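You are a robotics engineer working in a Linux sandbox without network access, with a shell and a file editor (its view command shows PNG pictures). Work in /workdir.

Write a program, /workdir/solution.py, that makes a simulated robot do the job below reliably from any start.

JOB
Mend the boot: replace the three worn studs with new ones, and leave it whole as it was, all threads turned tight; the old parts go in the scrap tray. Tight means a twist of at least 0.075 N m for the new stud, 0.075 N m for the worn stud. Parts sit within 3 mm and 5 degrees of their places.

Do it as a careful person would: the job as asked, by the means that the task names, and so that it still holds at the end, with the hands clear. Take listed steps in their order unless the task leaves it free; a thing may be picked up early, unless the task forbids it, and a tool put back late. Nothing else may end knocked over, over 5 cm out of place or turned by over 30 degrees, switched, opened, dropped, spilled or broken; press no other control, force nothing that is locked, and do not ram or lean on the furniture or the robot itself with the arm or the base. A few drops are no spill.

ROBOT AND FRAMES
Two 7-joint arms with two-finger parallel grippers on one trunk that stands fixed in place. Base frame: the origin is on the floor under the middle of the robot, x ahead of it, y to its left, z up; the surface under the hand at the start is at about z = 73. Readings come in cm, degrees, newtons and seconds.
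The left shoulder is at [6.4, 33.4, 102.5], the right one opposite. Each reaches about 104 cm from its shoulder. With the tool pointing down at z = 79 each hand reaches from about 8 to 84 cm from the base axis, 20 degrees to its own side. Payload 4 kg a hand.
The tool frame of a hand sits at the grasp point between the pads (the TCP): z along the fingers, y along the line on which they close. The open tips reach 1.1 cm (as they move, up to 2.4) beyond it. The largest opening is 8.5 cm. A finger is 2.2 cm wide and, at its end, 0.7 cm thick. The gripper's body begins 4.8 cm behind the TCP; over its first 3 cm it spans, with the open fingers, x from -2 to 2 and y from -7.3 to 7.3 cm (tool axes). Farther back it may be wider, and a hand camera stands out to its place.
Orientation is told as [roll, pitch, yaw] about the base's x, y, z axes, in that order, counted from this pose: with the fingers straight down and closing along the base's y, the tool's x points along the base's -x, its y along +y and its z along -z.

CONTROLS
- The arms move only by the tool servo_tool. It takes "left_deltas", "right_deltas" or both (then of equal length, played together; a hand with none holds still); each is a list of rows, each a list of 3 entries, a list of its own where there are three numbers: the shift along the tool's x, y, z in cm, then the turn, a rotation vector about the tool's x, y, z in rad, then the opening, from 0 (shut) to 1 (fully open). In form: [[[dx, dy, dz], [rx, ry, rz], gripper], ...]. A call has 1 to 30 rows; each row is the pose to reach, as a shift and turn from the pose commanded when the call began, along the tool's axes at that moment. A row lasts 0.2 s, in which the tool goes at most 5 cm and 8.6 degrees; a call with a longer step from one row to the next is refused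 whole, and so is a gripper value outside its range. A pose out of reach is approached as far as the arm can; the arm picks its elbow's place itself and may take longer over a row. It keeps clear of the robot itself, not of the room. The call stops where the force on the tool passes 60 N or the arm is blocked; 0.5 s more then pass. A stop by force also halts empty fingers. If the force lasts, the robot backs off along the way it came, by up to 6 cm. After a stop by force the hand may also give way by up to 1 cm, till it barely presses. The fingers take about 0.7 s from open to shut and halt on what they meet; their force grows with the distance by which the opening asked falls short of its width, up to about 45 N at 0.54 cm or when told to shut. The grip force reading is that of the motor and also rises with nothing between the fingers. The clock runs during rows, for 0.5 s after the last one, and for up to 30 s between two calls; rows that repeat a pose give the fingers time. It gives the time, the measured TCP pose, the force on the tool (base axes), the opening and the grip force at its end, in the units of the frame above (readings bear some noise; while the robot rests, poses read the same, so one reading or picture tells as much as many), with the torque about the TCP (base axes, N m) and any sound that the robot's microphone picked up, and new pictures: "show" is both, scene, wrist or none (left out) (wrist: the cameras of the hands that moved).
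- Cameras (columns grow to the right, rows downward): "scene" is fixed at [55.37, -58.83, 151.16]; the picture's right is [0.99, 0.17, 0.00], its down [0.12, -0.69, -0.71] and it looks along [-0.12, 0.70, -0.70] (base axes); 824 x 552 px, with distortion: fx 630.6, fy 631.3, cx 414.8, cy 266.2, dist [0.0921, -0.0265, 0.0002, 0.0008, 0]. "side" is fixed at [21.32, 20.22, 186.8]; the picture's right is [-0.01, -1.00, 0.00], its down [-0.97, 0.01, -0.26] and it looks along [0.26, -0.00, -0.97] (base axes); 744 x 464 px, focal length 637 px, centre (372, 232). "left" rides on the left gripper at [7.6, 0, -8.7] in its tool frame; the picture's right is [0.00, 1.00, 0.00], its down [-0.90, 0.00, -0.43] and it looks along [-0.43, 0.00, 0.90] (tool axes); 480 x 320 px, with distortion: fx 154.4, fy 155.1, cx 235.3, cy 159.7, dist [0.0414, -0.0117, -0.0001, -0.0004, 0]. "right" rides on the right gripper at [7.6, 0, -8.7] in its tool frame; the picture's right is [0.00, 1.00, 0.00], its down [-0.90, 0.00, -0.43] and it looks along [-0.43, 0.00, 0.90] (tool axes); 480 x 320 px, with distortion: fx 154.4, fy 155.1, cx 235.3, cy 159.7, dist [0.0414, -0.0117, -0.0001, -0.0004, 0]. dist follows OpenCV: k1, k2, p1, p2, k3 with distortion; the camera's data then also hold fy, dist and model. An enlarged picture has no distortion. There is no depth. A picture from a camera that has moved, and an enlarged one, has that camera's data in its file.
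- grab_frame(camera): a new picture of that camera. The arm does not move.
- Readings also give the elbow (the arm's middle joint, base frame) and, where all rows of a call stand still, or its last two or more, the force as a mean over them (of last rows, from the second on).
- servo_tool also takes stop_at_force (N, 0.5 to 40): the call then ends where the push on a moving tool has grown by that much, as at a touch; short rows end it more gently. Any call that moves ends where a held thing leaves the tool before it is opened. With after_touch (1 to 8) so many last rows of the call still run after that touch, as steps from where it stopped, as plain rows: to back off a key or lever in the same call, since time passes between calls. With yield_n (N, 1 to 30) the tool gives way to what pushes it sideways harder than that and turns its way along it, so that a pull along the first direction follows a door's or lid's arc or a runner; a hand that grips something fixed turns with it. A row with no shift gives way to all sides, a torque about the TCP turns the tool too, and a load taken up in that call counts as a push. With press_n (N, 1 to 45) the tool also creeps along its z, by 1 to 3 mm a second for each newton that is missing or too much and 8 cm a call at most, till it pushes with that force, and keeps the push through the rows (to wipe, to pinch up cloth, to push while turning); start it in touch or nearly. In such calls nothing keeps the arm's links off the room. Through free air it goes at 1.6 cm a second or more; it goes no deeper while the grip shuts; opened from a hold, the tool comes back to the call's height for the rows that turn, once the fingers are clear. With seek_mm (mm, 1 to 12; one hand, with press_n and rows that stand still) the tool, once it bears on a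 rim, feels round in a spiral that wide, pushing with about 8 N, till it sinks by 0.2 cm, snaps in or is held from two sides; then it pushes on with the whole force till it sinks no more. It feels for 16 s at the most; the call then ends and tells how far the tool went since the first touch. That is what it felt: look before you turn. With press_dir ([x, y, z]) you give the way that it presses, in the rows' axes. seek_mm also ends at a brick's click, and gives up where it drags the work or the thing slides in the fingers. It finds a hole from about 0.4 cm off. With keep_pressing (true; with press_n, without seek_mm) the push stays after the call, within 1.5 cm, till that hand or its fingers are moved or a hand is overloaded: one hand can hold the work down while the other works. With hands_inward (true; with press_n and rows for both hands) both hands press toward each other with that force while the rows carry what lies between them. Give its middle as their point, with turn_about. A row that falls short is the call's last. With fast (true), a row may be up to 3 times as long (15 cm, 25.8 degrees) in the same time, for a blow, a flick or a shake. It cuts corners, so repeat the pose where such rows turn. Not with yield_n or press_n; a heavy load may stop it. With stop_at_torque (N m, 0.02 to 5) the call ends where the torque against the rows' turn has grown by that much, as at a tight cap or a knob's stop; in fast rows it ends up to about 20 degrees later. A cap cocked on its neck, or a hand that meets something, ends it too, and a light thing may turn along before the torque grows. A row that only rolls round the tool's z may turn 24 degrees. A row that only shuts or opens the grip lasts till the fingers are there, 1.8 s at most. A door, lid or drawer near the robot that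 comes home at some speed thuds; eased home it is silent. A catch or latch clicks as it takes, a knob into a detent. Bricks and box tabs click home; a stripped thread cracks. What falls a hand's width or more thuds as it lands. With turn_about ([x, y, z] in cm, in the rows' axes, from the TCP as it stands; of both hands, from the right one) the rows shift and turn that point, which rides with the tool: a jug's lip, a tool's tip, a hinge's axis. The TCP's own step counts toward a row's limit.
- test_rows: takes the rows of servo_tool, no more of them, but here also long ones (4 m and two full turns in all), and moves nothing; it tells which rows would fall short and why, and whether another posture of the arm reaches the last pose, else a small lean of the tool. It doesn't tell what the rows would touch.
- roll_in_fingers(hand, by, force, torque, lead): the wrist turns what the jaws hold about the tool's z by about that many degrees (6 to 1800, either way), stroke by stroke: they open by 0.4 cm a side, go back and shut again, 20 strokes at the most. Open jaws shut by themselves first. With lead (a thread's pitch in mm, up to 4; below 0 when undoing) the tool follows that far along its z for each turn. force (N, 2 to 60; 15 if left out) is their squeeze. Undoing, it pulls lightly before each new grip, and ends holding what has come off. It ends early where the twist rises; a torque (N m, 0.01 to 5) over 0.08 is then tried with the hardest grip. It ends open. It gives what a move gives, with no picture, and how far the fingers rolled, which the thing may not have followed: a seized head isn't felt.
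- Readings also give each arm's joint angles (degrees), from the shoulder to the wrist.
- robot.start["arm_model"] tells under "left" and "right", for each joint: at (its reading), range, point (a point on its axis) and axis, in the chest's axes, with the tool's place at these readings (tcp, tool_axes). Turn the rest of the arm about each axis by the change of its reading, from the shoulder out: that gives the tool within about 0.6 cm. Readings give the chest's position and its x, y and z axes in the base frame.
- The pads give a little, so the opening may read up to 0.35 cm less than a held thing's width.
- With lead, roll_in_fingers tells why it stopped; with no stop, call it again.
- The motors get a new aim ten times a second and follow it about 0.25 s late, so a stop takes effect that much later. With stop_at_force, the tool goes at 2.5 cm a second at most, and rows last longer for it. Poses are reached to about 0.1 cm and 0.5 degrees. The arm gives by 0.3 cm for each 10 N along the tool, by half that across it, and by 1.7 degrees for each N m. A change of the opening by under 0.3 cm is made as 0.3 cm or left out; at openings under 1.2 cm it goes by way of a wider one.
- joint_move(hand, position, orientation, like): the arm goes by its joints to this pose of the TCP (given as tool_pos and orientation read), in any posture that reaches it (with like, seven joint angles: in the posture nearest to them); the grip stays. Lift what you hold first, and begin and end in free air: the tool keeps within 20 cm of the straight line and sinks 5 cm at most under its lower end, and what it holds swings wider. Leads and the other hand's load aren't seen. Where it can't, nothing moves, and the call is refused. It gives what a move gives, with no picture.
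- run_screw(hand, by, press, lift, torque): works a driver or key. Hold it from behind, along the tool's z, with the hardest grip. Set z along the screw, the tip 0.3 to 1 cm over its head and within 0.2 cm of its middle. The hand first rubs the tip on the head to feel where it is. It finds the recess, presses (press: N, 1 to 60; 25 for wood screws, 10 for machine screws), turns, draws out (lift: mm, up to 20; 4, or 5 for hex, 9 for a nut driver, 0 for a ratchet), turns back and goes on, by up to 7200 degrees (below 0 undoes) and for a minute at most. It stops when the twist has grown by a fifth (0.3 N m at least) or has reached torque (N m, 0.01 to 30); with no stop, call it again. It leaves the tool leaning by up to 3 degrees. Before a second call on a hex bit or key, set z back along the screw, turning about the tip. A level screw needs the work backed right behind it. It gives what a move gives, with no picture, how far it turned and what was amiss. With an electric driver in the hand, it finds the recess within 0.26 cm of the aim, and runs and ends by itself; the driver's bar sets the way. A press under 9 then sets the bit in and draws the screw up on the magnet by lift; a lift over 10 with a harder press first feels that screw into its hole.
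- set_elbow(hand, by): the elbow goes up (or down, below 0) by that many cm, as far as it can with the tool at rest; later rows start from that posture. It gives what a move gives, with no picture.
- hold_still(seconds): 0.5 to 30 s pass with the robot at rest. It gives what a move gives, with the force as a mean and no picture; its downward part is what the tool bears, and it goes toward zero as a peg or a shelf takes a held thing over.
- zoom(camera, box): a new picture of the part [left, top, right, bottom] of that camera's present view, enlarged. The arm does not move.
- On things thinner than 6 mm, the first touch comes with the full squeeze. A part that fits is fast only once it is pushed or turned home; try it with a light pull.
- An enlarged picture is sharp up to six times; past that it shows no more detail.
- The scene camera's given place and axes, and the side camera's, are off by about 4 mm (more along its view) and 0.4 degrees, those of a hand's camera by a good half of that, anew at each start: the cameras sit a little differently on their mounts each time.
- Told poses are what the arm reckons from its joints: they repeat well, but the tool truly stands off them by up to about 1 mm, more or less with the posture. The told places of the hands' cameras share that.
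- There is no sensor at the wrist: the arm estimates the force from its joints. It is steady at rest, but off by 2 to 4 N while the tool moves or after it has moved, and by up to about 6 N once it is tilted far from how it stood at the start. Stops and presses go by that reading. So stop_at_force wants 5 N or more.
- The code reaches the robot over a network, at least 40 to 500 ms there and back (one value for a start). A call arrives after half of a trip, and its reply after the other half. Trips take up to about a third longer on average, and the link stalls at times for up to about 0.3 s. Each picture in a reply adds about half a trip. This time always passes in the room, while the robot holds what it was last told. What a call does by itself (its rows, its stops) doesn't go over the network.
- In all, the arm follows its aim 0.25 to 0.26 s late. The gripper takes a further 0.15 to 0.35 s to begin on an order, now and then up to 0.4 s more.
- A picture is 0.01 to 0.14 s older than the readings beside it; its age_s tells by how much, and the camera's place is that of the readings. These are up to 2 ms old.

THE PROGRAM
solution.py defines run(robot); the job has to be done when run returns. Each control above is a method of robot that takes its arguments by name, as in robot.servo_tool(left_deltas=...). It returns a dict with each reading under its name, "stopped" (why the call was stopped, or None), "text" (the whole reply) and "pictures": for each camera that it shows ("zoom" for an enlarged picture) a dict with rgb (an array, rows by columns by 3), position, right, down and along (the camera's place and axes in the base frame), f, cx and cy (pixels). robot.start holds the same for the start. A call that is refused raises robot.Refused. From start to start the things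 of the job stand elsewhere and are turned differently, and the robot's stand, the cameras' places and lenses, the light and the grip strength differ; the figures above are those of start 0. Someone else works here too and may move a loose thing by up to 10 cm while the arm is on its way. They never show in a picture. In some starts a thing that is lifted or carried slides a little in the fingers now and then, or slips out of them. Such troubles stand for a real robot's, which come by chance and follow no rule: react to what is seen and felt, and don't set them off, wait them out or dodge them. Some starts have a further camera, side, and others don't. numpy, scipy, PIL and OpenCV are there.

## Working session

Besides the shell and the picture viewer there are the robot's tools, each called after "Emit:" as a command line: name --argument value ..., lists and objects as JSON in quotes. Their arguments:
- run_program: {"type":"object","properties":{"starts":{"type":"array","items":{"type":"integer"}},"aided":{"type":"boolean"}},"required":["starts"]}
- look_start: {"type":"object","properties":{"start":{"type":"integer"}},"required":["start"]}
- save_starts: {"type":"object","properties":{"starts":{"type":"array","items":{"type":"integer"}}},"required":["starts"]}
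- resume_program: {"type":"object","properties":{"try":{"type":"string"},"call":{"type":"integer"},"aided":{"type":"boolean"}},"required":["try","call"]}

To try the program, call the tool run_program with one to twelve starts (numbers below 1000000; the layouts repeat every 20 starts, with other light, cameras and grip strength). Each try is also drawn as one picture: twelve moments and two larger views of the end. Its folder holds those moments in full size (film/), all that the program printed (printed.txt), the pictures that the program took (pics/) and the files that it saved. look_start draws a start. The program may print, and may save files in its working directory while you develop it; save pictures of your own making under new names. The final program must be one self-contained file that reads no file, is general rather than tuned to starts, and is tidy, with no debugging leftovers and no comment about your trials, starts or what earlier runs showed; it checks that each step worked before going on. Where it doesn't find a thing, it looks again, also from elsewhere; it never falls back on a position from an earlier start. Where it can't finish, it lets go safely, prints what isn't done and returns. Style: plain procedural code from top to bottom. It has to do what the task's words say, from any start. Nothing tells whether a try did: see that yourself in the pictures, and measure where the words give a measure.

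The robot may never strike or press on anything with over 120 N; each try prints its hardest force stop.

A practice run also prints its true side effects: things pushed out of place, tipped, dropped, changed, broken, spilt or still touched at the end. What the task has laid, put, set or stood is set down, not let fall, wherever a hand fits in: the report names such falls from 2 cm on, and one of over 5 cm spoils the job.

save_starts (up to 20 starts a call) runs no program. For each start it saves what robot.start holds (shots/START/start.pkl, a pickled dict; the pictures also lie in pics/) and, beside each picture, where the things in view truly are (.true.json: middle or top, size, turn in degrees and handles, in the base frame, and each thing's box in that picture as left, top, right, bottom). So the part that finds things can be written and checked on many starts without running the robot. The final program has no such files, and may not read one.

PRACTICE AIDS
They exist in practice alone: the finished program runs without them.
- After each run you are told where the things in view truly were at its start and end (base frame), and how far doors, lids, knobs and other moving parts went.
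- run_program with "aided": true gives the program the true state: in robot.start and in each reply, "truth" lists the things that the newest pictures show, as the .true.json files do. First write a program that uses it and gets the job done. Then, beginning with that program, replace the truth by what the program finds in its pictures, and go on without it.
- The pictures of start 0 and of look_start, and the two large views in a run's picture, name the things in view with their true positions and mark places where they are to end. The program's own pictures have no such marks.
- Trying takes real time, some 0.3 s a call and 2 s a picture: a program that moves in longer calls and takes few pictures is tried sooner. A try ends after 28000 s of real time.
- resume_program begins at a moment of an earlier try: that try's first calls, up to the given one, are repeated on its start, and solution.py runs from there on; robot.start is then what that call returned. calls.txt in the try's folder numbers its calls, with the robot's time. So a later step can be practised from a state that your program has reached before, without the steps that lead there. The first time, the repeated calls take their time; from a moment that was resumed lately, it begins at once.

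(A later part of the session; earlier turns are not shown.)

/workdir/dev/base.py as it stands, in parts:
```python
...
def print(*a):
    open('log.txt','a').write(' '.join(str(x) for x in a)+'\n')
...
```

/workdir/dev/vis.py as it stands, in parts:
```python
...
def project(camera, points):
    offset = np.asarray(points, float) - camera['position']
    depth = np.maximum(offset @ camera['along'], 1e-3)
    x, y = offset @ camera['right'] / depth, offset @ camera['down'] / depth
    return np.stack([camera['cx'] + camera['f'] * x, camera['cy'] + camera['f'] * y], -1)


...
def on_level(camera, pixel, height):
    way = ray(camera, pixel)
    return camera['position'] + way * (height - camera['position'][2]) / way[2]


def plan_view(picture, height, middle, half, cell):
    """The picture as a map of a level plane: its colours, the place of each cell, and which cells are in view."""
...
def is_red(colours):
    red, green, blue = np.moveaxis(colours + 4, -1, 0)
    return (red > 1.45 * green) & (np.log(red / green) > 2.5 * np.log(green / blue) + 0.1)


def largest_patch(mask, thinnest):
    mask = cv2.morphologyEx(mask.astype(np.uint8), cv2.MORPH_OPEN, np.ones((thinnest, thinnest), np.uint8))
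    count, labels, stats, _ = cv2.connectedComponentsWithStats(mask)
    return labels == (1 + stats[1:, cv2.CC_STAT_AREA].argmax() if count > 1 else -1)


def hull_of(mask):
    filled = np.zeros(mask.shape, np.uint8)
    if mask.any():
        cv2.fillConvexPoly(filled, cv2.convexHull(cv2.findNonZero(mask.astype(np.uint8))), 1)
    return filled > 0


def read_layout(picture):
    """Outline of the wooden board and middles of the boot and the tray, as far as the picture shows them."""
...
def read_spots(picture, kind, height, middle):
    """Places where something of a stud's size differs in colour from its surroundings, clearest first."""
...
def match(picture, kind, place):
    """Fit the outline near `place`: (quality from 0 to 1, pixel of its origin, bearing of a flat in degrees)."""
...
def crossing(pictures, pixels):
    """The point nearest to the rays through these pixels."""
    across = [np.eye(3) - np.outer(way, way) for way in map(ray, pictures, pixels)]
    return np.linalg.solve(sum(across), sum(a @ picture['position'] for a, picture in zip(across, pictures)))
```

```bash
cd /workdir
cat > dev/head.py <<'E'
"""Replace the three worn studs of a football boot with the spare ones. Lengths in cm, angles in degrees."""
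import itertools

import cv2
import numpy as np
from scipy.spatial.transform import Rotation

# Rough heights, from the table and the sizes of the things on it; the exact ones are felt.
TABLE = 73.0
BOARD = TABLE + 1.1
TRAY_FLOOR = TABLE + 1.5
RACK = TABLE + 3.0
SOLE = TABLE + 13.5

# The studs. A stud's place is the middle of the top of its flange.
WORN_STUDS = 3
HEX_WIDTH = 1.4
HEX_HEIGHT = 0.7
TOP = {'worn': 1.05, 'new': 1.6}
SHANK = 0.55
PITCH = 0.08
STROKE = 300

# The hands. Heights are those of the TCP.
SIDE = {'left': 1, 'right': -1}
FULL_GAP = 8.5
CLEAR_GAP = 2.6
FINGERTIP = 2.4
GRIP = FINGERTIP + 0.12
CRUISE = SOLE + 6.7
UP = np.array([0.0, 0.0, 1.0])
STILL = (0.0, 0.0, 0.0)

state = {}


class Setback(Exception):
    """A step did not work out."""


E
cat > dev/arm.py <<'E'
# ---------------------------------------------------------------- arms

def reading(hand, name):
    return state['reply'][hand + '_' + name]


def position(hand):
    return np.array(reading(hand, 'tool_pos'), float)


def tool_axes(orientation):
    return Rotation.from_euler('xyz', orientation, degrees=True).as_matrix() @ np.diag([-1.0, 1.0, -1.0])


def wrap(angle, period=360):
    return (angle + period / 2) % period - period / 2


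def bearing(way):
    return np.degrees(np.arctan2(way[1], way[0]))


def apart(a, b):
    return np.hypot(a[0] - b[0], a[1] - b[1])


def at_height(place, height):
    return np.array([place[0], place[1], height], float)


def roll(hand):
    """How far the last joint stands from the middle of its range, about the tool's z."""
    arm = state['arms'][hand]
    return reading(hand, 'joint angles')[6] * np.sign(np.dot(arm['axis'][6], arm['tool_axes'][2]))


def reach_left(hand, target):
    """How much reach is to spare with the tool pointing down at `target`, and how much room to the other arm."""
    arm = state['arms'][hand]
    base, shoulder, elbow, wrist = (np.array(arm['point'][joint]) for joint in (0, 1, 3, 5))
    length = np.linalg.norm(elbow - shoulder) + np.linalg.norm(wrist - elbow)
    shoulder = state['reply']['chest position'] + at_height(base, shoulder[2])
    stretch = np.linalg.norm(target + np.linalg.norm(arm['tcp'] - wrist) * UP - shoulder)
    return min(length - stretch, 24 + SIDE[hand] * target[1])


def holding(hand):
    return state['gap', hand] < HEX_WIDTH and reading(hand, 'finger_gap') > 0.4


def play(robot, hand, rows, **limits):
    """Run rows of (shift, turn, gap between the fingers); tells whether the call was stopped."""
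    state['gap', hand] = rows[-1][2]
    rows = [[[float(v) for v in shift], [float(v) for v in turn], gap / FULL_GAP] for shift, turn, gap in rows]
    state['reply'] = robot.servo_tool(**{hand + '_deltas': rows}, **limits)
    brief(hand, limits)  #DEV
    return bool(state['reply']['stopped'])


def set_gap(robot, hand, gap):
    play(robot, hand, [(STILL, STILL, gap)])


def travel(robot, hand, target, gap=None, step=4.0, **limits):
    """Go straight to `target` and stand upright; tells whether something stopped the hand."""
    orientation = reading(hand, 'orientation')
    axes = tool_axes(orientation)
    shift = axes.T @ (target - position(hand))
    turn = Rotation.from_matrix(axes.T @ tool_axes([0, 0, orientation[2]])).as_rotvec()
    count = int(np.clip(np.ceil(max(np.linalg.norm(shift) / step, np.linalg.norm(turn) / 0.12)), 1, 29))
    gap = state['gap', hand] if gap is None else gap
    parts = np.minimum(np.arange(1, count + 2) / count, 1)
    return play(robot, hand, [(shift * part, turn * part, gap) for part in parts], **limits)


def centre_on(robot, hand, place):
    for _ in range(3):
        if apart(position(hand), place) < 0.045:
            return
        travel(robot, hand, at_height(place, position(hand)[2]))


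def feel_down(robot, hand, place, lowest):
    """Sink slowly until the hand touches; gives the height of the touch, or None."""
    touched = travel(robot, hand, at_height(place, lowest), step=0.2, stop_at_force=5)
    return position(hand)[2] if touched else None


def turning_rows(degrees, advance, gap):
    count = max(1, int(np.ceil(abs(degrees) / 23.5)))
    parts = np.minimum(np.arange(1, count + 2) / count, 1)
    return [((0, 0, advance * part), (0, 0, np.radians(degrees) * part), gap) for part in parts]


def spin(robot, hand, degrees):
    if abs(degrees) > 1:
        play(robot, hand, turning_rows(degrees, 0, state['gap', hand]))


def face(robot, hand, yaw, period=360, near=0):
    """Spin to this yaw, or to that one of its repeats which leaves the last joint nearest to `near`."""
    spin(robot, hand, near - roll(hand) + wrap(reading(hand, 'orientation')[2] - yaw + roll(hand) - near, period))


def rise(robot, hand):
    if position(hand)[2] < CRUISE - 0.5:
        travel(robot, hand, at_height(position(hand), CRUISE))


def cross_to(robot, hand, target):
    """Go to `target` above everything on the board."""
    rise(robot, hand)
    if apart(position(hand), target) > 8 and abs(roll(hand)) > 100:
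        spin(robot, hand, np.sign(roll(hand)) * 90 - roll(hand))
    if travel(robot, hand, at_height(target, max(target[2], CRUISE))) or apart(position(hand), target) > 1.5:
        raise Setback('the %s hand did not get where it was sent' % hand)


def park(robot, hand):
    cross_to(robot, hand, np.array([30, 39 * SIDE[hand], TABLE + 35]))
    state['out'].discard(hand)


def fly(robot, hand, target):
    for other in state['out'] - {hand}:
        park(robot, other)
    state['out'].add(hand)
    cross_to(robot, hand, target)


# ---------------------------------------------------------------- looking

def enlarge(robot, hand, place, width):
    """An enlarged picture from the hand's camera, `width` of its pixels wide, about `place`."""
    axes, camera = tool_axes(reading(hand, 'orientation')), dict(state['camera', hand])
    camera.update({name: axes @ camera[name] for name in ('position', 'right', 'down', 'along')})
    camera['position'] += position(hand)
    whole = np.array(camera['rgb'].shape[1::-1])
    size = np.round(whole * min(1, width / whole[0]))
    corner = np.clip(np.round(project(camera, place) - size / 2), 0, whole - size)
    return robot.zoom(camera=hand, box=[int(v) for v in (*corner, *(corner + size))])['pictures']['zoom']


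def look_down(robot, place, height, width):
    """A picture from as nearly straight above `place` as a hand gets; a hand with a stud keeps the work."""
    target = at_height(place, height) - [state['camera', 'left']['position'][0], 0, 0]
    hand = max(SIDE, key=lambda h: reach_left(h, target) + 100 * holding(h) + 22 * (state['out'] == {h})
               * (reach_left(h, target) > 0))
    while reach_left(hand, target) < 2:
        target += 0.03 * (np.array([25, 25 * SIDE[hand], height]) - target)
    fly(robot, hand, target)
    face(robot, hand, 180)
    return enlarge(robot, hand, place, width)


def survey(robot):
    """Find the board, the boot and the tray."""
    start = state.get('boot', np.array([52.0, 5.0, SOLE]))
    for shift in ([0, 0], [0, 15], [0, -20], [-10, 0], [0, 30], [8, 0]):
        place = at_height(start[:2] + shift, BOARD)
        layout = read_layout(look_down(robot, place, TABLE + 39, np.inf))
        if 'boot' in layout and apart(layout['boot'], place) > 5:
            layout = read_layout(look_down(robot, layout['boot'], TABLE + 39, np.inf))
        log('layout', {k: v.round(1).tolist() for k, v in layout.items() if k != 'board'})  #DEV
        if len(layout) == 3:
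            state.update(layout)
            return
    raise Setback('the board with the boot and the tray is not to be seen')


def on_board(place, margin=0.0):
    return cv2.pointPolygonTest(state['board'], (float(place[0]), float(place[1])), True) > margin


def find_on_boot(robot, kind, expected):
    """Places of the worn studs or the empty sockets; looks from further places while some are missing."""
    best = []
    for shift in ([0, 0, 0], [0, 6, 0], [0, -6, 0], [-5, 0, 0]):
        picture = look_down(robot, state['boot'] + shift, TABLE + 26, 300)
        height = SOLE + (0.5 if kind == 'worn' else 0)
        spots = read_spots(picture, kind, height, state['boot'])
        log('spots', kind, [(p[:2].round(1).tolist(), round(float(c), 2)) for p, c in spots[:6]])  #DEV
        places = [at_height(place, SOLE) for place, contrast in spots
                  if contrast > 0.33 and apart(place, state['boot']) < 13]
        best = max(best, places[:max(expected, 1)], key=len)
        if len(best) >= expected:
            break
    return best


def find_spares(robot, expected):
    """Places of the new studs that stand in the rack."""
    middle, size, turn = cv2.minAreaRect(state['board'])
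    angle = np.radians(turn + (0 if size[0] > size[1] else 90))
    along = 0.3 * max(size) * np.array([np.cos(angle), np.sin(angle)])
    if apart(middle + along, state['tray']) < apart(middle - along, state['tray']):
        along = -along
    best = []
    for part in (1, 0.7, 1.3, 0, -1):
        place = at_height(middle + part * along, RACK)
        spots = read_spots(look_down(robot, place, TABLE + 26, 260), 'new', RACK + 0.5, place)
        log('spots spare', [(p[:2].round(1).tolist(), round(float(c), 2)) for p, c in spots[:6]])  #DEV
        places = [at_height(place, RACK) for place, contrast in spots if contrast > 0.22 and on_board(place, 1)]
        best = max(best, places[:expected], key=len)
        if len(best) >= expected:
            break
    return best


def locate(robot, hand, kind, guess):
    """Measure a stud or socket from two opposite sides, so that the camera's own errors cancel.

    Gives its place and the bearing of its flats.
    """
    hover = max(guess[2] + CRUISE - SOLE, RACK + 9)
    fly(robot, hand, at_height(guess, CRUISE))
    if hover < CRUISE - 1:
        face(robot, hand, bearing(state['boot'] - guess))
        travel(robot, hand, at_height(guess, hover))
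    for _ in range(2):
        first = enlarge(robot, hand, guess, 80)
        quality, pixel, flats = match(first, kind, guess)
        guess = on_level(first, pixel, guess[2])
        if quality < 0.5:
            log('quality', kind, quality)  #DEV
            raise Setback('no %s where it was seen' % NAME[kind])
        if apart(guess, position(hand)) < 1.0:
            break
        travel(robot, hand, at_height(guess, hover))
    spin(robot, hand, -180 if roll(hand) > 0 else 180)
    second = enlarge(robot, hand, guess, 80)
    quality_2, pixel_2, flats_2 = match(second, kind, guess)
    place = crossing([first, second], [pixel, pixel_2])
    log('located', kind, place.round(2), round(quality, 2), round(quality_2, 2), flats, flats_2)  #DEV
    if quality_2 < 0.5 or abs(place[2] - guess[2]) > 1.6 or np.linalg.norm(project(second, place) - pixel_2) > 25:
        raise Setback('the two views of a %s disagree' % NAME[kind])
    return place, flats + wrap(flats_2 - flats, 60) / 2


E
cat > dev/job.py <<'E'
# ---------------------------------------------------------------- handling a stud

def take_hold(robot, hand, kind, guess, near_roll=None):
    """Grip a standing stud by its flats, just above the flange; gives its place.

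    The last joint ends near `near_roll`; without that, the hand's camera ends on the side away from the boot.
    """
    fly(robot, hand, at_height(guess, CRUISE))
    set_gap(robot, hand, 0)
    place, flats = locate(robot, hand, kind, guess)
    if near_roll is None:
        away = bearing(state['boot'] - place)
        face(robot, hand, away + wrap(flats + 90 - away, 60))
    else:
        face(robot, hand, flats + 90, 60, near_roll)
    touch = place[2] + TOP[kind] + FINGERTIP
    travel(robot, hand, at_height(place, min(touch + 1.3, position(hand)[2])))
    touch = feel_down(robot, hand, place, touch - 1.3)
    if touch is None:
        raise Setback('the top of the %s was not felt' % NAME[kind])
    place[2] = touch - TOP[kind] - FINGERTIP
    play(robot, hand, [((0, 0, -0.5), STILL, 0), ((0, 0, -0.5), STILL, 0), ((0, 0, -0.5), STILL, CLEAR_GAP)])
    travel(robot, hand, place + GRIP * UP, step=0.4, stop_at_force=8)
    centre_on(robot, hand, place)
    if abs(position(hand)[2] - place[2] - GRIP) > 0.06:
        travel(robot, hand, place + GRIP * UP)
    set_gap(robot, hand, 0)
    tell(robot, hand, 'held')  #DEV
    if not HEX_WIDTH - 0.1 < reading(hand, 'finger_gap') < HEX_WIDTH + 0.2:
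        set_gap(robot, hand, CLEAR_GAP)
        raise Setback('the fingers missed the flats of the %s' % NAME[kind])
    return place


def unscrew(robot, hand):
    """Turn the gripped stud out, stroke by stroke under a light pull, until it follows the hand."""
    lead, pull = PITCH * STROKE / 360, 0.3
    for _ in range(12):
        before = position(hand)[2]
        play(robot, hand, [(STILL, STILL, 0)] + turning_rows(-STROKE, -lead - pull, 0))
        if not holding(hand):
            raise Setback('the fingers slid off the stud')
        if position(hand)[2] > before + lead + pull / 3:
            if not travel(robot, hand, position(hand) + 1.2 * UP, step=0.2, stop_at_force=7):
                tell(robot, hand, 'out')  #DEV
                return
            travel(robot, hand, at_height(position(hand), before + lead + pull))
        ease = ((0, 0, pull), STILL, 0)
        back = [((0, 0, pull), turn, CLEAR_GAP) for _, turn, _ in turning_rows(STROKE, 0, CLEAR_GAP)]
        play(robot, hand, [ease, ease, ((0, 0, pull), STILL, CLEAR_GAP)] + back)
    raise Setback('the stud does not come out')


def start_thread(robot, hand, guess):
    """Set the held stud on a socket and turn it until a pull shows that the thread has caught; then let go."""
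    place, _ = locate(robot, hand, 'socket', guess)
    push, pull = 0.25, 0.35
    for attempt in range(4):
        spin(robot, hand, -165 - roll(hand))
        if not holding(hand):
            raise Setback('the stud has slipped out of the fingers')
        seat = place[2] + SHANK + GRIP
        travel(robot, hand, at_height(place, seat + 1.3))
        centre_on(robot, hand, place)
        tell(robot, hand, 'over socket')  #DEV
        if feel_down(robot, hand, place, seat - 1.3) is None:
            raise Setback('the socket was not felt')
        tell(robot, hand, 'on socket')  #DEV
        if attempt:
            play(robot, hand, [(STILL, STILL, 0)] * 3, press_n=8, seek_mm=4)
        else:
            play(robot, hand, [((0, 0, push), STILL, 0)] * 2)
        play(robot, hand, turning_rows(330, PITCH, 0))
        seated = position(hand)[2]
        play(robot, hand, [((0, 0, -push - pull), STILL, 0)] * 3)
        tell(robot, hand, 'pulled')  #DEV
        if position(hand)[2] < seated + pull / 3:
            play(robot, hand, [((0, 0, pull), STILL, 0)] * 2 + [((0, 0, pull), STILL, CLEAR_GAP)])
            return at_height(position(hand), SOLE + SHANK - 0.1)
        travel(robot, hand, at_height(position(hand), seat + 1.3))
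    raise Setback('the thread does not catch')


def screw_home(robot, hand):
    """Run the gripped stud down with a light grip until it resists, then tighten it."""
    light = HEX_WIDTH - 0.2
    for _ in range(12):
        yaw, before = reading(hand, 'orientation')[2], position(hand)
        set_gap(robot, hand, light)
        stopped = play(robot, hand, turning_rows(STROKE, PITCH * STROKE / 360, light), stop_at_torque=0.18)
        tell(robot, hand, 'stroke')  #DEV
        if stopped:
            state['reply'] = robot.roll_in_fingers(hand=hand, by=60, force=30, torque=0.2, lead=10 * PITCH)
            brief(hand, 'roll')  #DEV
            tell(robot, hand, 'rolled')  #DEV
            if 'twist' in (state['reply']['stopped'] or ''):
                set_gap(robot, hand, CLEAR_GAP)
                return
        turned = (yaw - reading(hand, 'orientation')[2]) % 360
        set_gap(robot, hand, CLEAR_GAP)
        face(robot, hand, reading(hand, 'orientation')[2], 60, -STROKE / 2)
    raise Setback('the stud does not get tight')


def lay_in_tray(robot, hand):
    """Set the held stud down on the clearest part of the tray's floor."""
    fly(robot, hand, at_height(state['tray'], CRUISE))
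    face(robot, hand, bearing(state['boot'] - state['tray']))
    cell = 0.1
    picture = enlarge(robot, hand, state['tray'], 200)
    colours, places, in_view = plan_view(picture, TRAY_FLOOR + 1, state['tray'], 15, cell)
    floor = largest_patch(in_view & is_red(colours), 3)
    tray = hull_of(floor)
    log('tray', tray.sum() * cell ** 2, places[tray].mean(0) if tray.any() else None)  #DEV
    if not 100 < tray.sum() * cell ** 2 < 180:
        raise Setback('the tray is not where it was seen')
    to_wall, to_things = (cell * cv2.distanceTransform(mask.astype(np.uint8), cv2.DIST_L2, 5) for mask in (tray, floor))
    room = np.minimum(to_wall - 1.5, to_things)
    spot = places[np.unravel_index(room.argmax(), room.shape)]
    rest = TRAY_FLOOR + SHANK + GRIP
    travel(robot, hand, at_height(spot, CRUISE))
    travel(robot, hand, at_height(spot, rest + 4))
    if not holding(hand):
        raise Setback('the stud has slipped out of the fingers')
    touch = feel_down(robot, hand, spot, rest - 1)
    if touch is not None and touch > rest + 1.5:
        raise Setback('something is in the way in the tray')
    set_gap(robot, hand, CLEAR_GAP)
    rise(robot, hand)
    tell(robot, hand, 'laid')  #DEV


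# ---------------------------------------------------------------- the job

def ease(hand, *places):
    return min(reach_left(hand, at_height(place, CRUISE)) for place in places)


def take_out_worn(robot, remaining):
    worn = find_on_boot(robot, 'worn', remaining)
    if not worn:
        raise Setback('no worn stud is to be seen')
    place = min(worn, key=lambda p: apart(p, state['tray']))
    hand = max(SIDE, key=lambda h: ease(h, place, state['tray']))
    take_hold(robot, hand, 'worn', place, STROKE / 2)
    unscrew(robot, hand)
    return hand


def plan_fit(sockets, spares):
    """The spare and the (hand, socket) legs for the socket that is hardest to reach.

    Where no hand reaches both the rack and that socket, the stud changes hands in another socket.
    """
    def worth(plan):
        spare, legs = plan
        stops = [spare] + [socket for _, socket in legs]
        return min(ease(hand, stops[i], stops[i + 1]) for i, (hand, _) in enumerate(legs)), ease(legs[0][0], spare)

    direct = [max(((spare, [(hand, socket)]) for spare in spares for hand in SIDE), key=worth) for socket in sockets]
    hardest = min(direct, key=worth)
    if worth(hardest)[0] > 1.5:
        return hardest
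    goal = hardest[1][0][1]
    relays = [(spare, [(giver, via), (taker, goal)]) for spare in spares for via in sockets if via is not goal
              for giver, taker in itertools.permutations(SIDE)]
    return max(relays + [hardest], key=worth)


def pick_spare(robot, remaining):
    sockets, spares = find_on_boot(robot, 'socket', remaining), find_spares(robot, remaining)
    if not sockets or not spares:
        raise Setback('no empty socket is to be seen' if spares else 'no spare stud is to be seen')
    spare, legs = plan_fit(sockets, spares)
    log('plan', spare, legs)  #DEV
    hand = legs[0][0]
    take_hold(robot, hand, 'new', spare)
    if travel(robot, hand, position(hand) + 1.2 * UP, step=0.3, stop_at_force=10) or not holding(hand):
        set_gap(robot, hand, CLEAR_GAP)
        raise Setback('the spare stud did not come out of the rack')
    return legs


def take_over(robot, hand, place):
    take_hold(robot, hand, 'new', place, STROKE / 2)
    unscrew(robot, hand)


def tighten(robot, hand, place):
    take_hold(robot, hand, 'new', place, -STROKE / 2)
    screw_home(robot, hand)


def persist(step, robot, *arguments):
    """Do a step; after a setback look over the board afresh and try again."""
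    for tries_left in range(3, -1, -1):
        try:
            return step(robot, *arguments)
        except Setback as setback:
            print('Setback: %s.' % setback)
            log('SETBACK', setback)  #DEV
            if not tries_left:
                raise
        survey(robot)


def run(robot):
    state.update(reply=robot.start, arms=robot.start['arm_model'], out=set(SIDE))
    for hand in SIDE:
        axes, camera = tool_axes(reading(hand, 'orientation')), dict(robot.start['pictures'][hand])
        camera['position'] = camera['position'] - position(hand)
        camera.update({name: axes.T @ camera[name] for name in ('position', 'right', 'down', 'along')})
        state['camera', hand], state['gap', hand] = camera, FULL_GAP
    try:
        survey(robot)
        for remaining in range(WORN_STUDS, 0, -1):
            hand = persist(take_out_worn, robot, remaining)
            persist(lay_in_tray, robot, hand)
        for remaining in range(WORN_STUDS, 0, -1):
            place = None
            for hand, socket in persist(pick_spare, robot, remaining):
                if place is not None:
                    persist(take_over, robot, hand, place)
                place = persist(start_thread, robot, hand, socket)
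            persist(tighten, robot, hand, place)
        print('Done.')
    except Setback as setback:
        print('Not done: %s.' % setback)
    for hand in list(state['out']):
        park(robot, hand)
E
cat > dev/dbg.py <<'E'


def log(*a):
    open('log.txt', 'a').write(' '.join(str(x) for x in a) + '\n')


def brief(h, tag=''):
    import sys
    f = sys._getframe(1); names = []
    while f and len(names) < 3:
        if f.f_code.co_name not in ('play', 'persist', 'run'): names.append(f.f_code.co_name)
        f = f.f_back
        if f and f.f_code.co_name == 'run': break
    r = state['reply']
    log(' ', r['time_s'], h[0], '<'.join(names[:2]), r[h+'_tool_pos'], r[h+'_orientation'], 'F', r[h+'_force'], 'M', r[h+'_moment'][2], 'gap', r[h+'_finger_gap'], r[h+'_grip_force'], 'roll', roll(h), ('STOP ' + r['stopped'][-0:][:75]) if r['stopped'] else '',
        [l[:150] for l in r['text'].split('\n') if not l.startswith(('left_', 'right_', 'left j', 'right j', 'chest', 'time_s', 'stopped', 'head pan'))] or '')


def tell(robot, h, tag):
    r = robot.grab_frame(camera=h)
    if 'truth' in r:
        log('TRUTH', tag, [(t['name'][:4], t['centre'], t['yaw'], t['tilt']) for t in r['truth'] if t['name'].endswith('stud') and apart(t['centre'], position(h)) < 3 or t['name'] in ('football boot',)])
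E
sed -i "s/^SHANK = 0.55/NAME = {'worn': 'worn stud', 'new': 'new stud', 'socket': 'socket'}\nSHANK = 0.55/" dev/head.py
cat > dev/build.sh <<'E'
#!/bin/bash
cd /workdir
if [ "$1" = dev ]; then cat dev/head.py dev/vis.py dev/arm.py dev/job.py dev/dbg.py $2 > solution.py
else cat dev/head.py dev/vis.py dev/arm.py dev/job.py | grep -v '#DEV' > solution.py; fi
python3 -c "import solution"
E
chmod +x dev/build.sh; dev/build.sh dev
```

```text
(no output)
```

Emit:
run_program --starts '[3,8,11,26]' --aided true

```text
start 3: the program ran to its end; ended at 345 s after 137 calls; force stops 0; side effects: stud worn3 was dropped, not set down; picture: runs/009_start3/film.png
truly, at the start (base frame, cm): new stud middle [50.3, -15.9, 76.5], turned -90.0 degrees; new stud middle [53.9, 14.5, 87.1], turned -90.0 degrees; new stud middle [48.8, 1.3, 87.1], turned -90.0 degrees; new stud middle [50.3, -21.4, 76.5], turned -90.0 degrees; new stud middle [50.3, -26.9, 76.5], turned -90.0 degrees; new stud middle [54.0, -3.9, 87.1], turned -90.0 degrees; worn stud middle [49.7, 14.5, 86.8], turned -90.0 degrees; worn stud middle [54.6, 1.9, 86.8], turned -90.0 degrees; worn stud middle [49.2, -4.7, 86.8], turned -90.0 degrees; scrap top [51.3, 30.1, 74.5], turned -90.0 degrees; football boot middle [51.8, 4.1, 80.3], turned -90.0 degrees; boot studs job board middle [51.3, 4.1, 74.4], turned -90.0 degrees
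truly, at the end (base frame, cm): new stud middle [50.3, -15.9, 76.5], turned -90.0 degrees; new stud middle [53.9, 14.8, 87.1], turned -90.0 degrees; new stud middle [48.8, 1.6, 87.1], turned -90.0 degrees; new stud middle [50.3, -21.4, 76.5], turned -90.0 degrees; new stud middle [50.3, -26.9, 76.5], turned -90.0 degrees; new stud middle [54.0, -3.6, 87.1], turned -90.0 degrees; worn stud middle [51.1, 28.8, 75.3], turned 151.0 degrees; worn stud middle [71.9, 34.9, 73.8], turned -53.0 degrees; worn stud middle [49.2, -4.4, 86.8], turned -90.0 degrees; scrap top [51.3, 30.1, 74.5], turned -90.0 degrees; scrap tray middle [51.3, 30.1, 75.5], turned -90.0 degrees
Setback: the stud has slipped out of the fingers.
Setback: the stud has slipped out of the fingers.
Setback: the stud has slipped out of the fingers.
Setback: the stud has slipped out of the fingers.
Not done: the stud has slipped out of the fingers.

start 8: the program ran to its end; ended at 774 s after 291 calls; force stops 0; side effects: stud3 is still touched; picture: runs/009_start8/film.png
truly, at the start (base frame, cm): new stud middle [60.3, -15.9, 76.5], turned -90.0 degrees; new stud middle [63.9, 14.5, 87.1], turned -90.0 degrees; new stud middle [58.8, 1.3, 87.1], turned -90.0 degrees; new stud middle [60.3, -21.4, 76.5], turned -90.0 degrees; new stud middle [60.3, -26.9, 76.5], turned -90.0 degrees; new stud middle [64.0, -3.9, 87.1], turned -90.0 degrees; worn stud middle [59.7, 14.5, 86.8], turned -90.0 degrees; worn stud middle [64.6, 1.9, 86.8], turned -90.0 degrees; worn stud middle [59.2, -4.7, 86.8], turned -90.0 degrees; scrap top [61.3, 30.1, 74.5], turned -90.0 degrees; football boot middle [61.8, 4.1, 80.3], turned -90.0 degrees; boot studs job board middle [61.3, 4.1, 74.4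], turned -90.0 degrees; scrap tray middle [61.3, 30.1, 75.5], turned -90.0 degrees
truly, at the end (base frame, cm): new stud middle [60.3, -15.9, 76.5], turned -90.0 degrees; new stud middle [63.9, 14.3, 87.1], turned -90.0 degrees; new stud middle [58.8, 1.2, 87.1], turned -90.0 degrees; new stud middle [30.0, -39.0, 106.0], turned -33.0 degrees; new stud middle [59.7, 14.3, 87.1], turned 126.0 degrees; new stud middle [63.9, -4.1, 87.1], turned -90.0 degrees; worn stud middle [61.4, 28.2, 75.3], turned -150.0 degrees; worn stud middle [60.1, 31.8, 75.3], turned -151.0 degrees; worn stud middle [63.4, 30.5, 75.3], turned -150.0 degrees; scrap top [61.3, 30.1, 74.5], turned -90.0 degrees
Setback: the right hand did not get where it was sent.
Not done: the right hand did not get where it was sent.

start 11: the program ran to its end; ended at 1236 s after 473 calls; force stops 0; side effects: none; picture: runs/009_start11/film.png
truly, at the start (base frame, cm): new stud middle [60.3, -5.9, 76.5], turned -90.0 degrees; new stud middle [63.9, 24.5, 87.1], turned -90.0 degrees; new stud middle [58.8, 11.3, 87.1], turned -90.0 degrees; new stud middle [60.3, -11.4, 76.5], turned -90.0 degrees; new stud middle [60.3, -16.9, 76.5], turned -90.0 degrees; new stud middle [64.0, 6.1, 87.1], turned -90.0 degrees; worn stud middle [59.7, 24.5, 86.8], turned -90.0 degrees; worn stud middle [64.6, 11.9, 86.8], turned -90.0 degrees; worn stud middle [59.2, 5.3, 86.8], turned -90.0 degrees; scrap top [61.3, 40.1, 74.5], turned -90.0 degrees; football boot middle [61.8, 14.1, 80.3], turned -90.0 degrees; boot studs job board middle [61.3, 14.1, 74.4], turned -90.0 degrees; scrap tray middle [61.3, 40.1, 75.5], turned -90.0 degrees
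truly, at the end (base frame, cm): new stud middle [64.6, 11.7, 87.1], turned 125.0 degrees; new stud middle [64.2, 24.3, 87.1], turned -91.0 degrees; new stud middle [58.8, 11.2, 87.1], turned -91.0 degrees; new stud middle [59.1, 5.2, 87.1], turned 174.0 degrees; new stud middle [60.0, 24.4, 87.1], turned 139.0 degrees; new stud middle [63.9, 5.9, 87.1], turned -91.0 degrees; worn stud middle [61.6, 38.1, 75.3], turned 91.0 degrees; worn stud middle [60.8, 41.8, 75.3], turned -150.0 degrees; worn stud middle [59.8, 36.2, 75.3], turned -150.0 degrees; scrap top [61.3, 40.1, 74.5], turned -90.0 degrees
Done.

start 26: the program ran to its end; ended at 160 s after 79 calls; force stops 0; side effects: none; picture: runs/009_start26/film.png
truly, at the start (base frame, cm): new stud middle [40.3, -25.9, 76.5], turned -90.0 degrees; new stud middle [43.9, 4.5, 87.1], turned -90.0 degrees; new stud middle [38.8, -8.7, 87.1], turned -90.0 degrees; new stud middle [40.3, -31.4, 76.5], turned -90.0 degrees; new stud middle [40.3, -36.9, 76.5], turned -90.0 degrees; new stud middle [44.0, -13.9, 87.1], turned -90.0 degrees; worn stud middle [39.7, 4.5, 86.8], turned -90.0 degrees; worn stud middle [44.6, -8.1, 86.8], turned -90.0 degrees; worn stud middle [39.2, -14.7, 86.8], turned -90.0 degrees; scrap top [41.3, 20.1, 74.5], turned -90.0 degrees; football boot middle [41.8, -5.9, 80.3], turned -90.0 degrees; scrap tray middle [41.3, 20.1, 75.5], turned -90.0 degrees; boot studs job board middle [41.3, -5.9, 74.4], turned -90.0 degrees
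truly, at the end (base frame, cm): new stud middle [40.3, -25.9, 76.5], turned -90.0 degrees; new stud middle [43.9, 4.5, 87.1], turned -90.0 degrees; new stud middle [38.8, -8.7, 87.1], turned -90.0 degrees; new stud middle [40.3, -31.4, 76.5], turned -90.0 degrees; new stud middle [40.3, -36.9, 76.5], turned -90.0 degrees; new stud middle [44.0, -13.9, 87.1], turned -90.0 degrees; worn stud middle [41.4, 18.0, 75.3], turned -89.0 degrees; worn stud middle [44.6, -8.1, 86.8], turned -90.0 degrees; worn stud middle [39.2, -14.7, 86.8], turned -90.0 degrees; scrap top [41.3, 20.1, 74.5], turned -90.0 degrees; scrap tray middle [41.3, 20.1, 75.5], turned -90.0 degrees; football boot middle [41.8, -5.9, 80.3], turned -90.0 degrees
Setback: no worn stud where it was seen.
Setback: no worn stud where it was seen.
Setback: no worn stud where it was seen.
Setback: no worn stud where it was seen.
Not done: no worn stud where it was seen.
```

```bash
cd /workdir; wc -l dev/*.py; cat dev/head.py dev/vis.py
```

```text
  239 dev/arm.py
   81 dev/base.py
   22 dev/dbg.py
   79 dev/fit.py
   41 dev/head.py
  230 dev/job.py
   75 dev/lib.py
   16 dev/ls.py
   12 dev/mont.py
   10 dev/show.py
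   26 dev/t1.py
  165 dev/vis.py
  996 total
"""Replace the three worn studs of a football boot with the spare ones. Lengths in cm, angles in degrees."""
import itertools

import cv2
import numpy as np
from scipy.spatial.transform import Rotation

# Rough heights, from the table and the sizes of the things on it; the exact ones are felt.
TABLE = 73.0
BOARD = TABLE + 1.1
TRAY_FLOOR = TABLE + 1.5
RACK = TABLE + 3.0
SOLE = TABLE + 13.5

# The studs. A stud's place is the middle of the top of its flange.
WORN_STUDS = 3
HEX_WIDTH = 1.4
HEX_HEIGHT = 0.7
TOP = {'worn': 1.05, 'new': 1.6}
NAME = {'worn': 'worn stud', 'new': 'new stud', 'socket': 'socket'}
SHANK = 0.55
PITCH = 0.08
STROKE = 300

# The hands. Heights are those of the TCP.
SIDE = {'left': 1, 'right': -1}
FULL_GAP = 8.5
CLEAR_GAP = 2.6
FINGERTIP = 2.4
GRIP = FINGERTIP + 0.12
CRUISE = SOLE + 6.7
UP = np.array([0.0, 0.0, 1.0])
STILL = (0.0, 0.0, 0.0)

state = {}


class Setback(Exception):
    """A step did not work out."""


# ---------------------------------------------------------------- pictures

def project(camera, points):
    offset = np.asarray(points, float) - camera['position']
    depth = np.maximum(offset @ camera['along'], 1e-3)
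    x, y = offset @ camera['right'] / depth, offset @ camera['down'] / depth
    return np.stack([camera['cx'] + camera['f'] * x, camera['cy'] + camera['f'] * y], -1)


def ray(camera, pixel):
    way = (camera['along'] + camera['right'] * (pixel[0] - camera['cx']) / camera['f']
           + camera['down'] * (pixel[1] - camera['cy']) / camera['f'])
    return way / np.linalg.norm(way)


def on_level(camera, pixel, height):
    way = ray(camera, pixel)
    return camera['position'] + way * (height - camera['position'][2]) / way[2]


def plan_view(picture, height, middle, half, cell):
    """The picture as a map of a level plane: its colours, the place of each cell, and which cells are in view."""
    steps = np.arange(-half, half, cell)
    x, y = np.meshgrid(middle[0] + steps, middle[1] + steps)
    places = np.dstack([x, y, np.full_like(x, height)])
    pixels = project(picture, places).astype(np.float32)
    smooth = cv2.GaussianBlur(picture['rgb'].astype(np.float32), (0, 0), 0.7)
    colours = cv2.remap(smooth, pixels, None, cv2.INTER_LINEAR, borderMode=cv2.BORDER_REPLICATE)
    in_view = ((pixels >= 0) & (pixels < picture['rgb'].shape[1::-1])).all(2)
    return colours, places, in_view


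def warmth(colours):
    """High on wood, rust and brass; near zero on steel and on the sole."""
    return np.log((colours[..., 0] + 4) / (colours[..., 2] + 4))


def is_red(colours):
    red, green, blue = np.moveaxis(colours + 4, -1, 0)
    return (red > 1.45 * green) & (np.log(red / green) > 2.5 * np.log(green / blue) + 0.1)


def largest_patch(mask, thinnest):
    mask = cv2.morphologyEx(mask.astype(np.uint8), cv2.MORPH_OPEN, np.ones((thinnest, thinnest), np.uint8))
    count, labels, stats, _ = cv2.connectedComponentsWithStats(mask)
    return labels == (1 + stats[1:, cv2.CC_STAT_AREA].argmax() if count > 1 else -1)


def hull_of(mask):
    filled = np.zeros(mask.shape, np.uint8)
    if mask.any():
        cv2.fillConvexPoly(filled, cv2.convexHull(cv2.findNonZero(mask.astype(np.uint8))), 1)
    return filled > 0


def read_layout(picture):
    """Outline of the wooden board and middles of the boot and the tray, as far as the picture shows them."""
    cell = 0.25
    colours, places, in_view = plan_view(picture, BOARD, picture['position'], 70, cell)
    red, green, blue = np.moveaxis(colours + 4, -1, 0)
    tray = largest_patch(in_view & is_red(colours), 9)
    wood = largest_patch(in_view & ~is_red(colours) & (red > 0.97 * green) & (green > 1.12 * blue)
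                         & (red < 2 * green) & (red > 70), 9)
    if wood.sum() * cell ** 2 < 600:
        return {}
    board = hull_of(wood)
    found = {'board': cv2.convexHull(places[board][:, :2].astype(np.float32))}
    boot = largest_patch(board & ~tray & (red < 0.62 * np.median(red[wood]))
                         & (warmth(colours) < np.median(warmth(colours)[wood]) - 0.3), 13)
    if boot.sum() * cell ** 2 > 180:
        found['boot'] = on_level(picture, project(picture, places[boot].mean(0)), SOLE - 2)
    if 60 < tray.sum() * cell ** 2 < 260:
        found['tray'] = on_level(picture, project(picture, places[tray].mean(0)), TRAY_FLOOR + 1.5)
    return found


def read_spots(picture, kind, height, middle):
    """Places where something of a stud's size differs in colour from its surroundings, clearest first."""
    cell = 0.1
    colours, places, in_view = plan_view(picture, height, middle, 22, cell)
    warm = warmth(colours) * (-1 if kind == 'new' else 1)
    centre = cv2.GaussianBlur(warm, (0, 0), (0.22 if kind == 'socket' else 0.35) / cell)
    warm = cv2.GaussianBlur(warm, (0, 0), 0.1 / cell)
    radius = (0.8 if kind == 'socket' else 1.35) / cell
    ring = [np.roll(warm, (round(radius * np.sin(a)), round(radius * np.cos(a))), (0, 1))
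            for a in np.linspace(0, 2 * np.pi, 16, endpoint=False)]
    contrast = (centre - np.sort(ring, 0)[13 if kind == 'new' else 10]) * in_view
    contrast[cv2.dilate(is_red(colours).astype(np.uint8), np.ones((5, 5))) > 0] = 0
    spots = []
    while len(spots) < 12 and contrast.max() > 0.1:
        row, column = np.unravel_index(contrast.argmax(), contrast.shape)
        spots.append((places[row, column], contrast[row, column]))
        cv2.circle(contrast, (int(column), int(row)), int(2 / cell), 0, -1)
    return spots


def edge_field(rgb):
    """Direction of the edges as (cos 2a, sin 2a), faded out where they are faint."""
    level = np.log(cv2.GaussianBlur(rgb.astype(np.float32), (0, 0), 1.0) + 25)
    gy, gx = np.gradient(level, axis=(0, 1))
    xx, yy, xy = (gx * gx).mean(2), (gy * gy).mean(2), (gx * gy).mean(2)
    size = np.sqrt(xx + yy)
    return np.dstack([xx - yy, 2 * xy]) / ((size + 1e-6) * (size + 0.025))[..., None]


def outline(kind, flats, toward):
    """The edges of a stud or socket that an eye in the direction `toward` sees, about the top of the flange."""
    bearing = np.arctan2(toward[1], toward[0])

    def arc(radius, height, half, count):
        angles = bearing + np.linspace(-half, half, count)
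        return np.stack([radius * np.cos(angles), radius * np.sin(angles), np.full(count, height)], 1)

    if kind == 'socket':
        return [arc(0.275, 0, np.pi, 40), arc(0.45, 0, np.pi, 80), arc(0.96, 0, np.pi, 40)]
    lines = [arc(0.91, 0, 1.5, 40)]
    for angle in np.radians(flats + 60 * np.arange(6)):
        out, along = np.array([np.cos(angle), np.sin(angle), 0]), np.array([-np.sin(angle), np.cos(angle), 0])
        edge = HEX_WIDTH / 2 * (out + np.linspace(-0.52, 0.52, 12)[:, None] * along)
        facing = np.cos(angle - bearing)
        if facing > 0.3:
            lines.append(edge)
        if facing > -0.3 or kind == 'worn':
            lines.append(edge + HEX_HEIGHT * UP)
    if kind == 'worn':
        return lines + [arc(0.64, 0.82, 1.2, 20)]
    side = np.array([-np.sin(bearing), np.cos(bearing), 0])
    far = np.cross(toward / np.linalg.norm(toward), side)
    angles = np.linspace(-1.3, 1.3, 24)[:, None]
    dome = (TOP['new'] - 0.6) * UP + 0.6 * (np.cos(angles) * far + np.sin(angles) * side)
    return lines + [dome, arc(0.6, HEX_HEIGHT, 1.2, 20)]


def match(picture, kind, place):
    """Fit the outline near `place`: (quality from 0 to 1, pixel of its origin, bearing of a flat in degrees)."""
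    field = edge_field(picture['rgb'])
    best = (0.0, project(picture, place), 0.0)
    for within in (2.2, 0.3):
        origin = project(picture, place)
        scale = picture['f'] / np.linalg.norm(picture['position'] - place)
        half, slack = int(2.0 * scale), int(within * scale)
        corner = np.round(origin).astype(int) - half - slack
        size = 2 * (half + slack) + 1
        window = cv2.warpAffine(field, np.float32([[1, 0, -corner[0]], [0, 1, -corner[1]]]), (size, size))
        fits = []
        for flats in [0] if kind == 'socket' else range(0, 60, 5 if within > 1 else 2):
            lines = [project(picture, place + line) - origin for line in outline(kind, flats, picture['position'] - place)]
            steps = np.vstack([np.diff(line, axis=0) for line in lines])
            cells = np.round(np.vstack([(line[1:] + line[:-1]) / 2 for line in lines])).astype(int) + half
            normal = 2 * np.arctan2(steps[:, 0], -steps[:, 1])
            pattern = np.zeros((2 * half + 1, 2 * half + 1, 2), np.float32)
            np.add.at(pattern, (cells[:, 1], cells[:, 0]), np.stack([np.cos(normal), np.sin(normal)], 1) / len(cells))
            _, quality, _, peak = cv2.minMaxLoc(cv2.matchTemplate(window, pattern, cv2.TM_CCORR))
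            fits.append((quality, corner + half + np.array(peak), flats))
        best = max(fits, key=lambda fit: fit[0])
        place = on_level(picture, best[1], place[2])
    return best


def crossing(pictures, pixels):
    """The point nearest to the rays through these pixels."""
    across = [np.eye(3) - np.outer(way, way) for way in map(ray, pictures, pixels)]
    return np.linalg.solve(sum(across), sum(a @ picture['position'] for a, picture in zip(across, pictures)))
```

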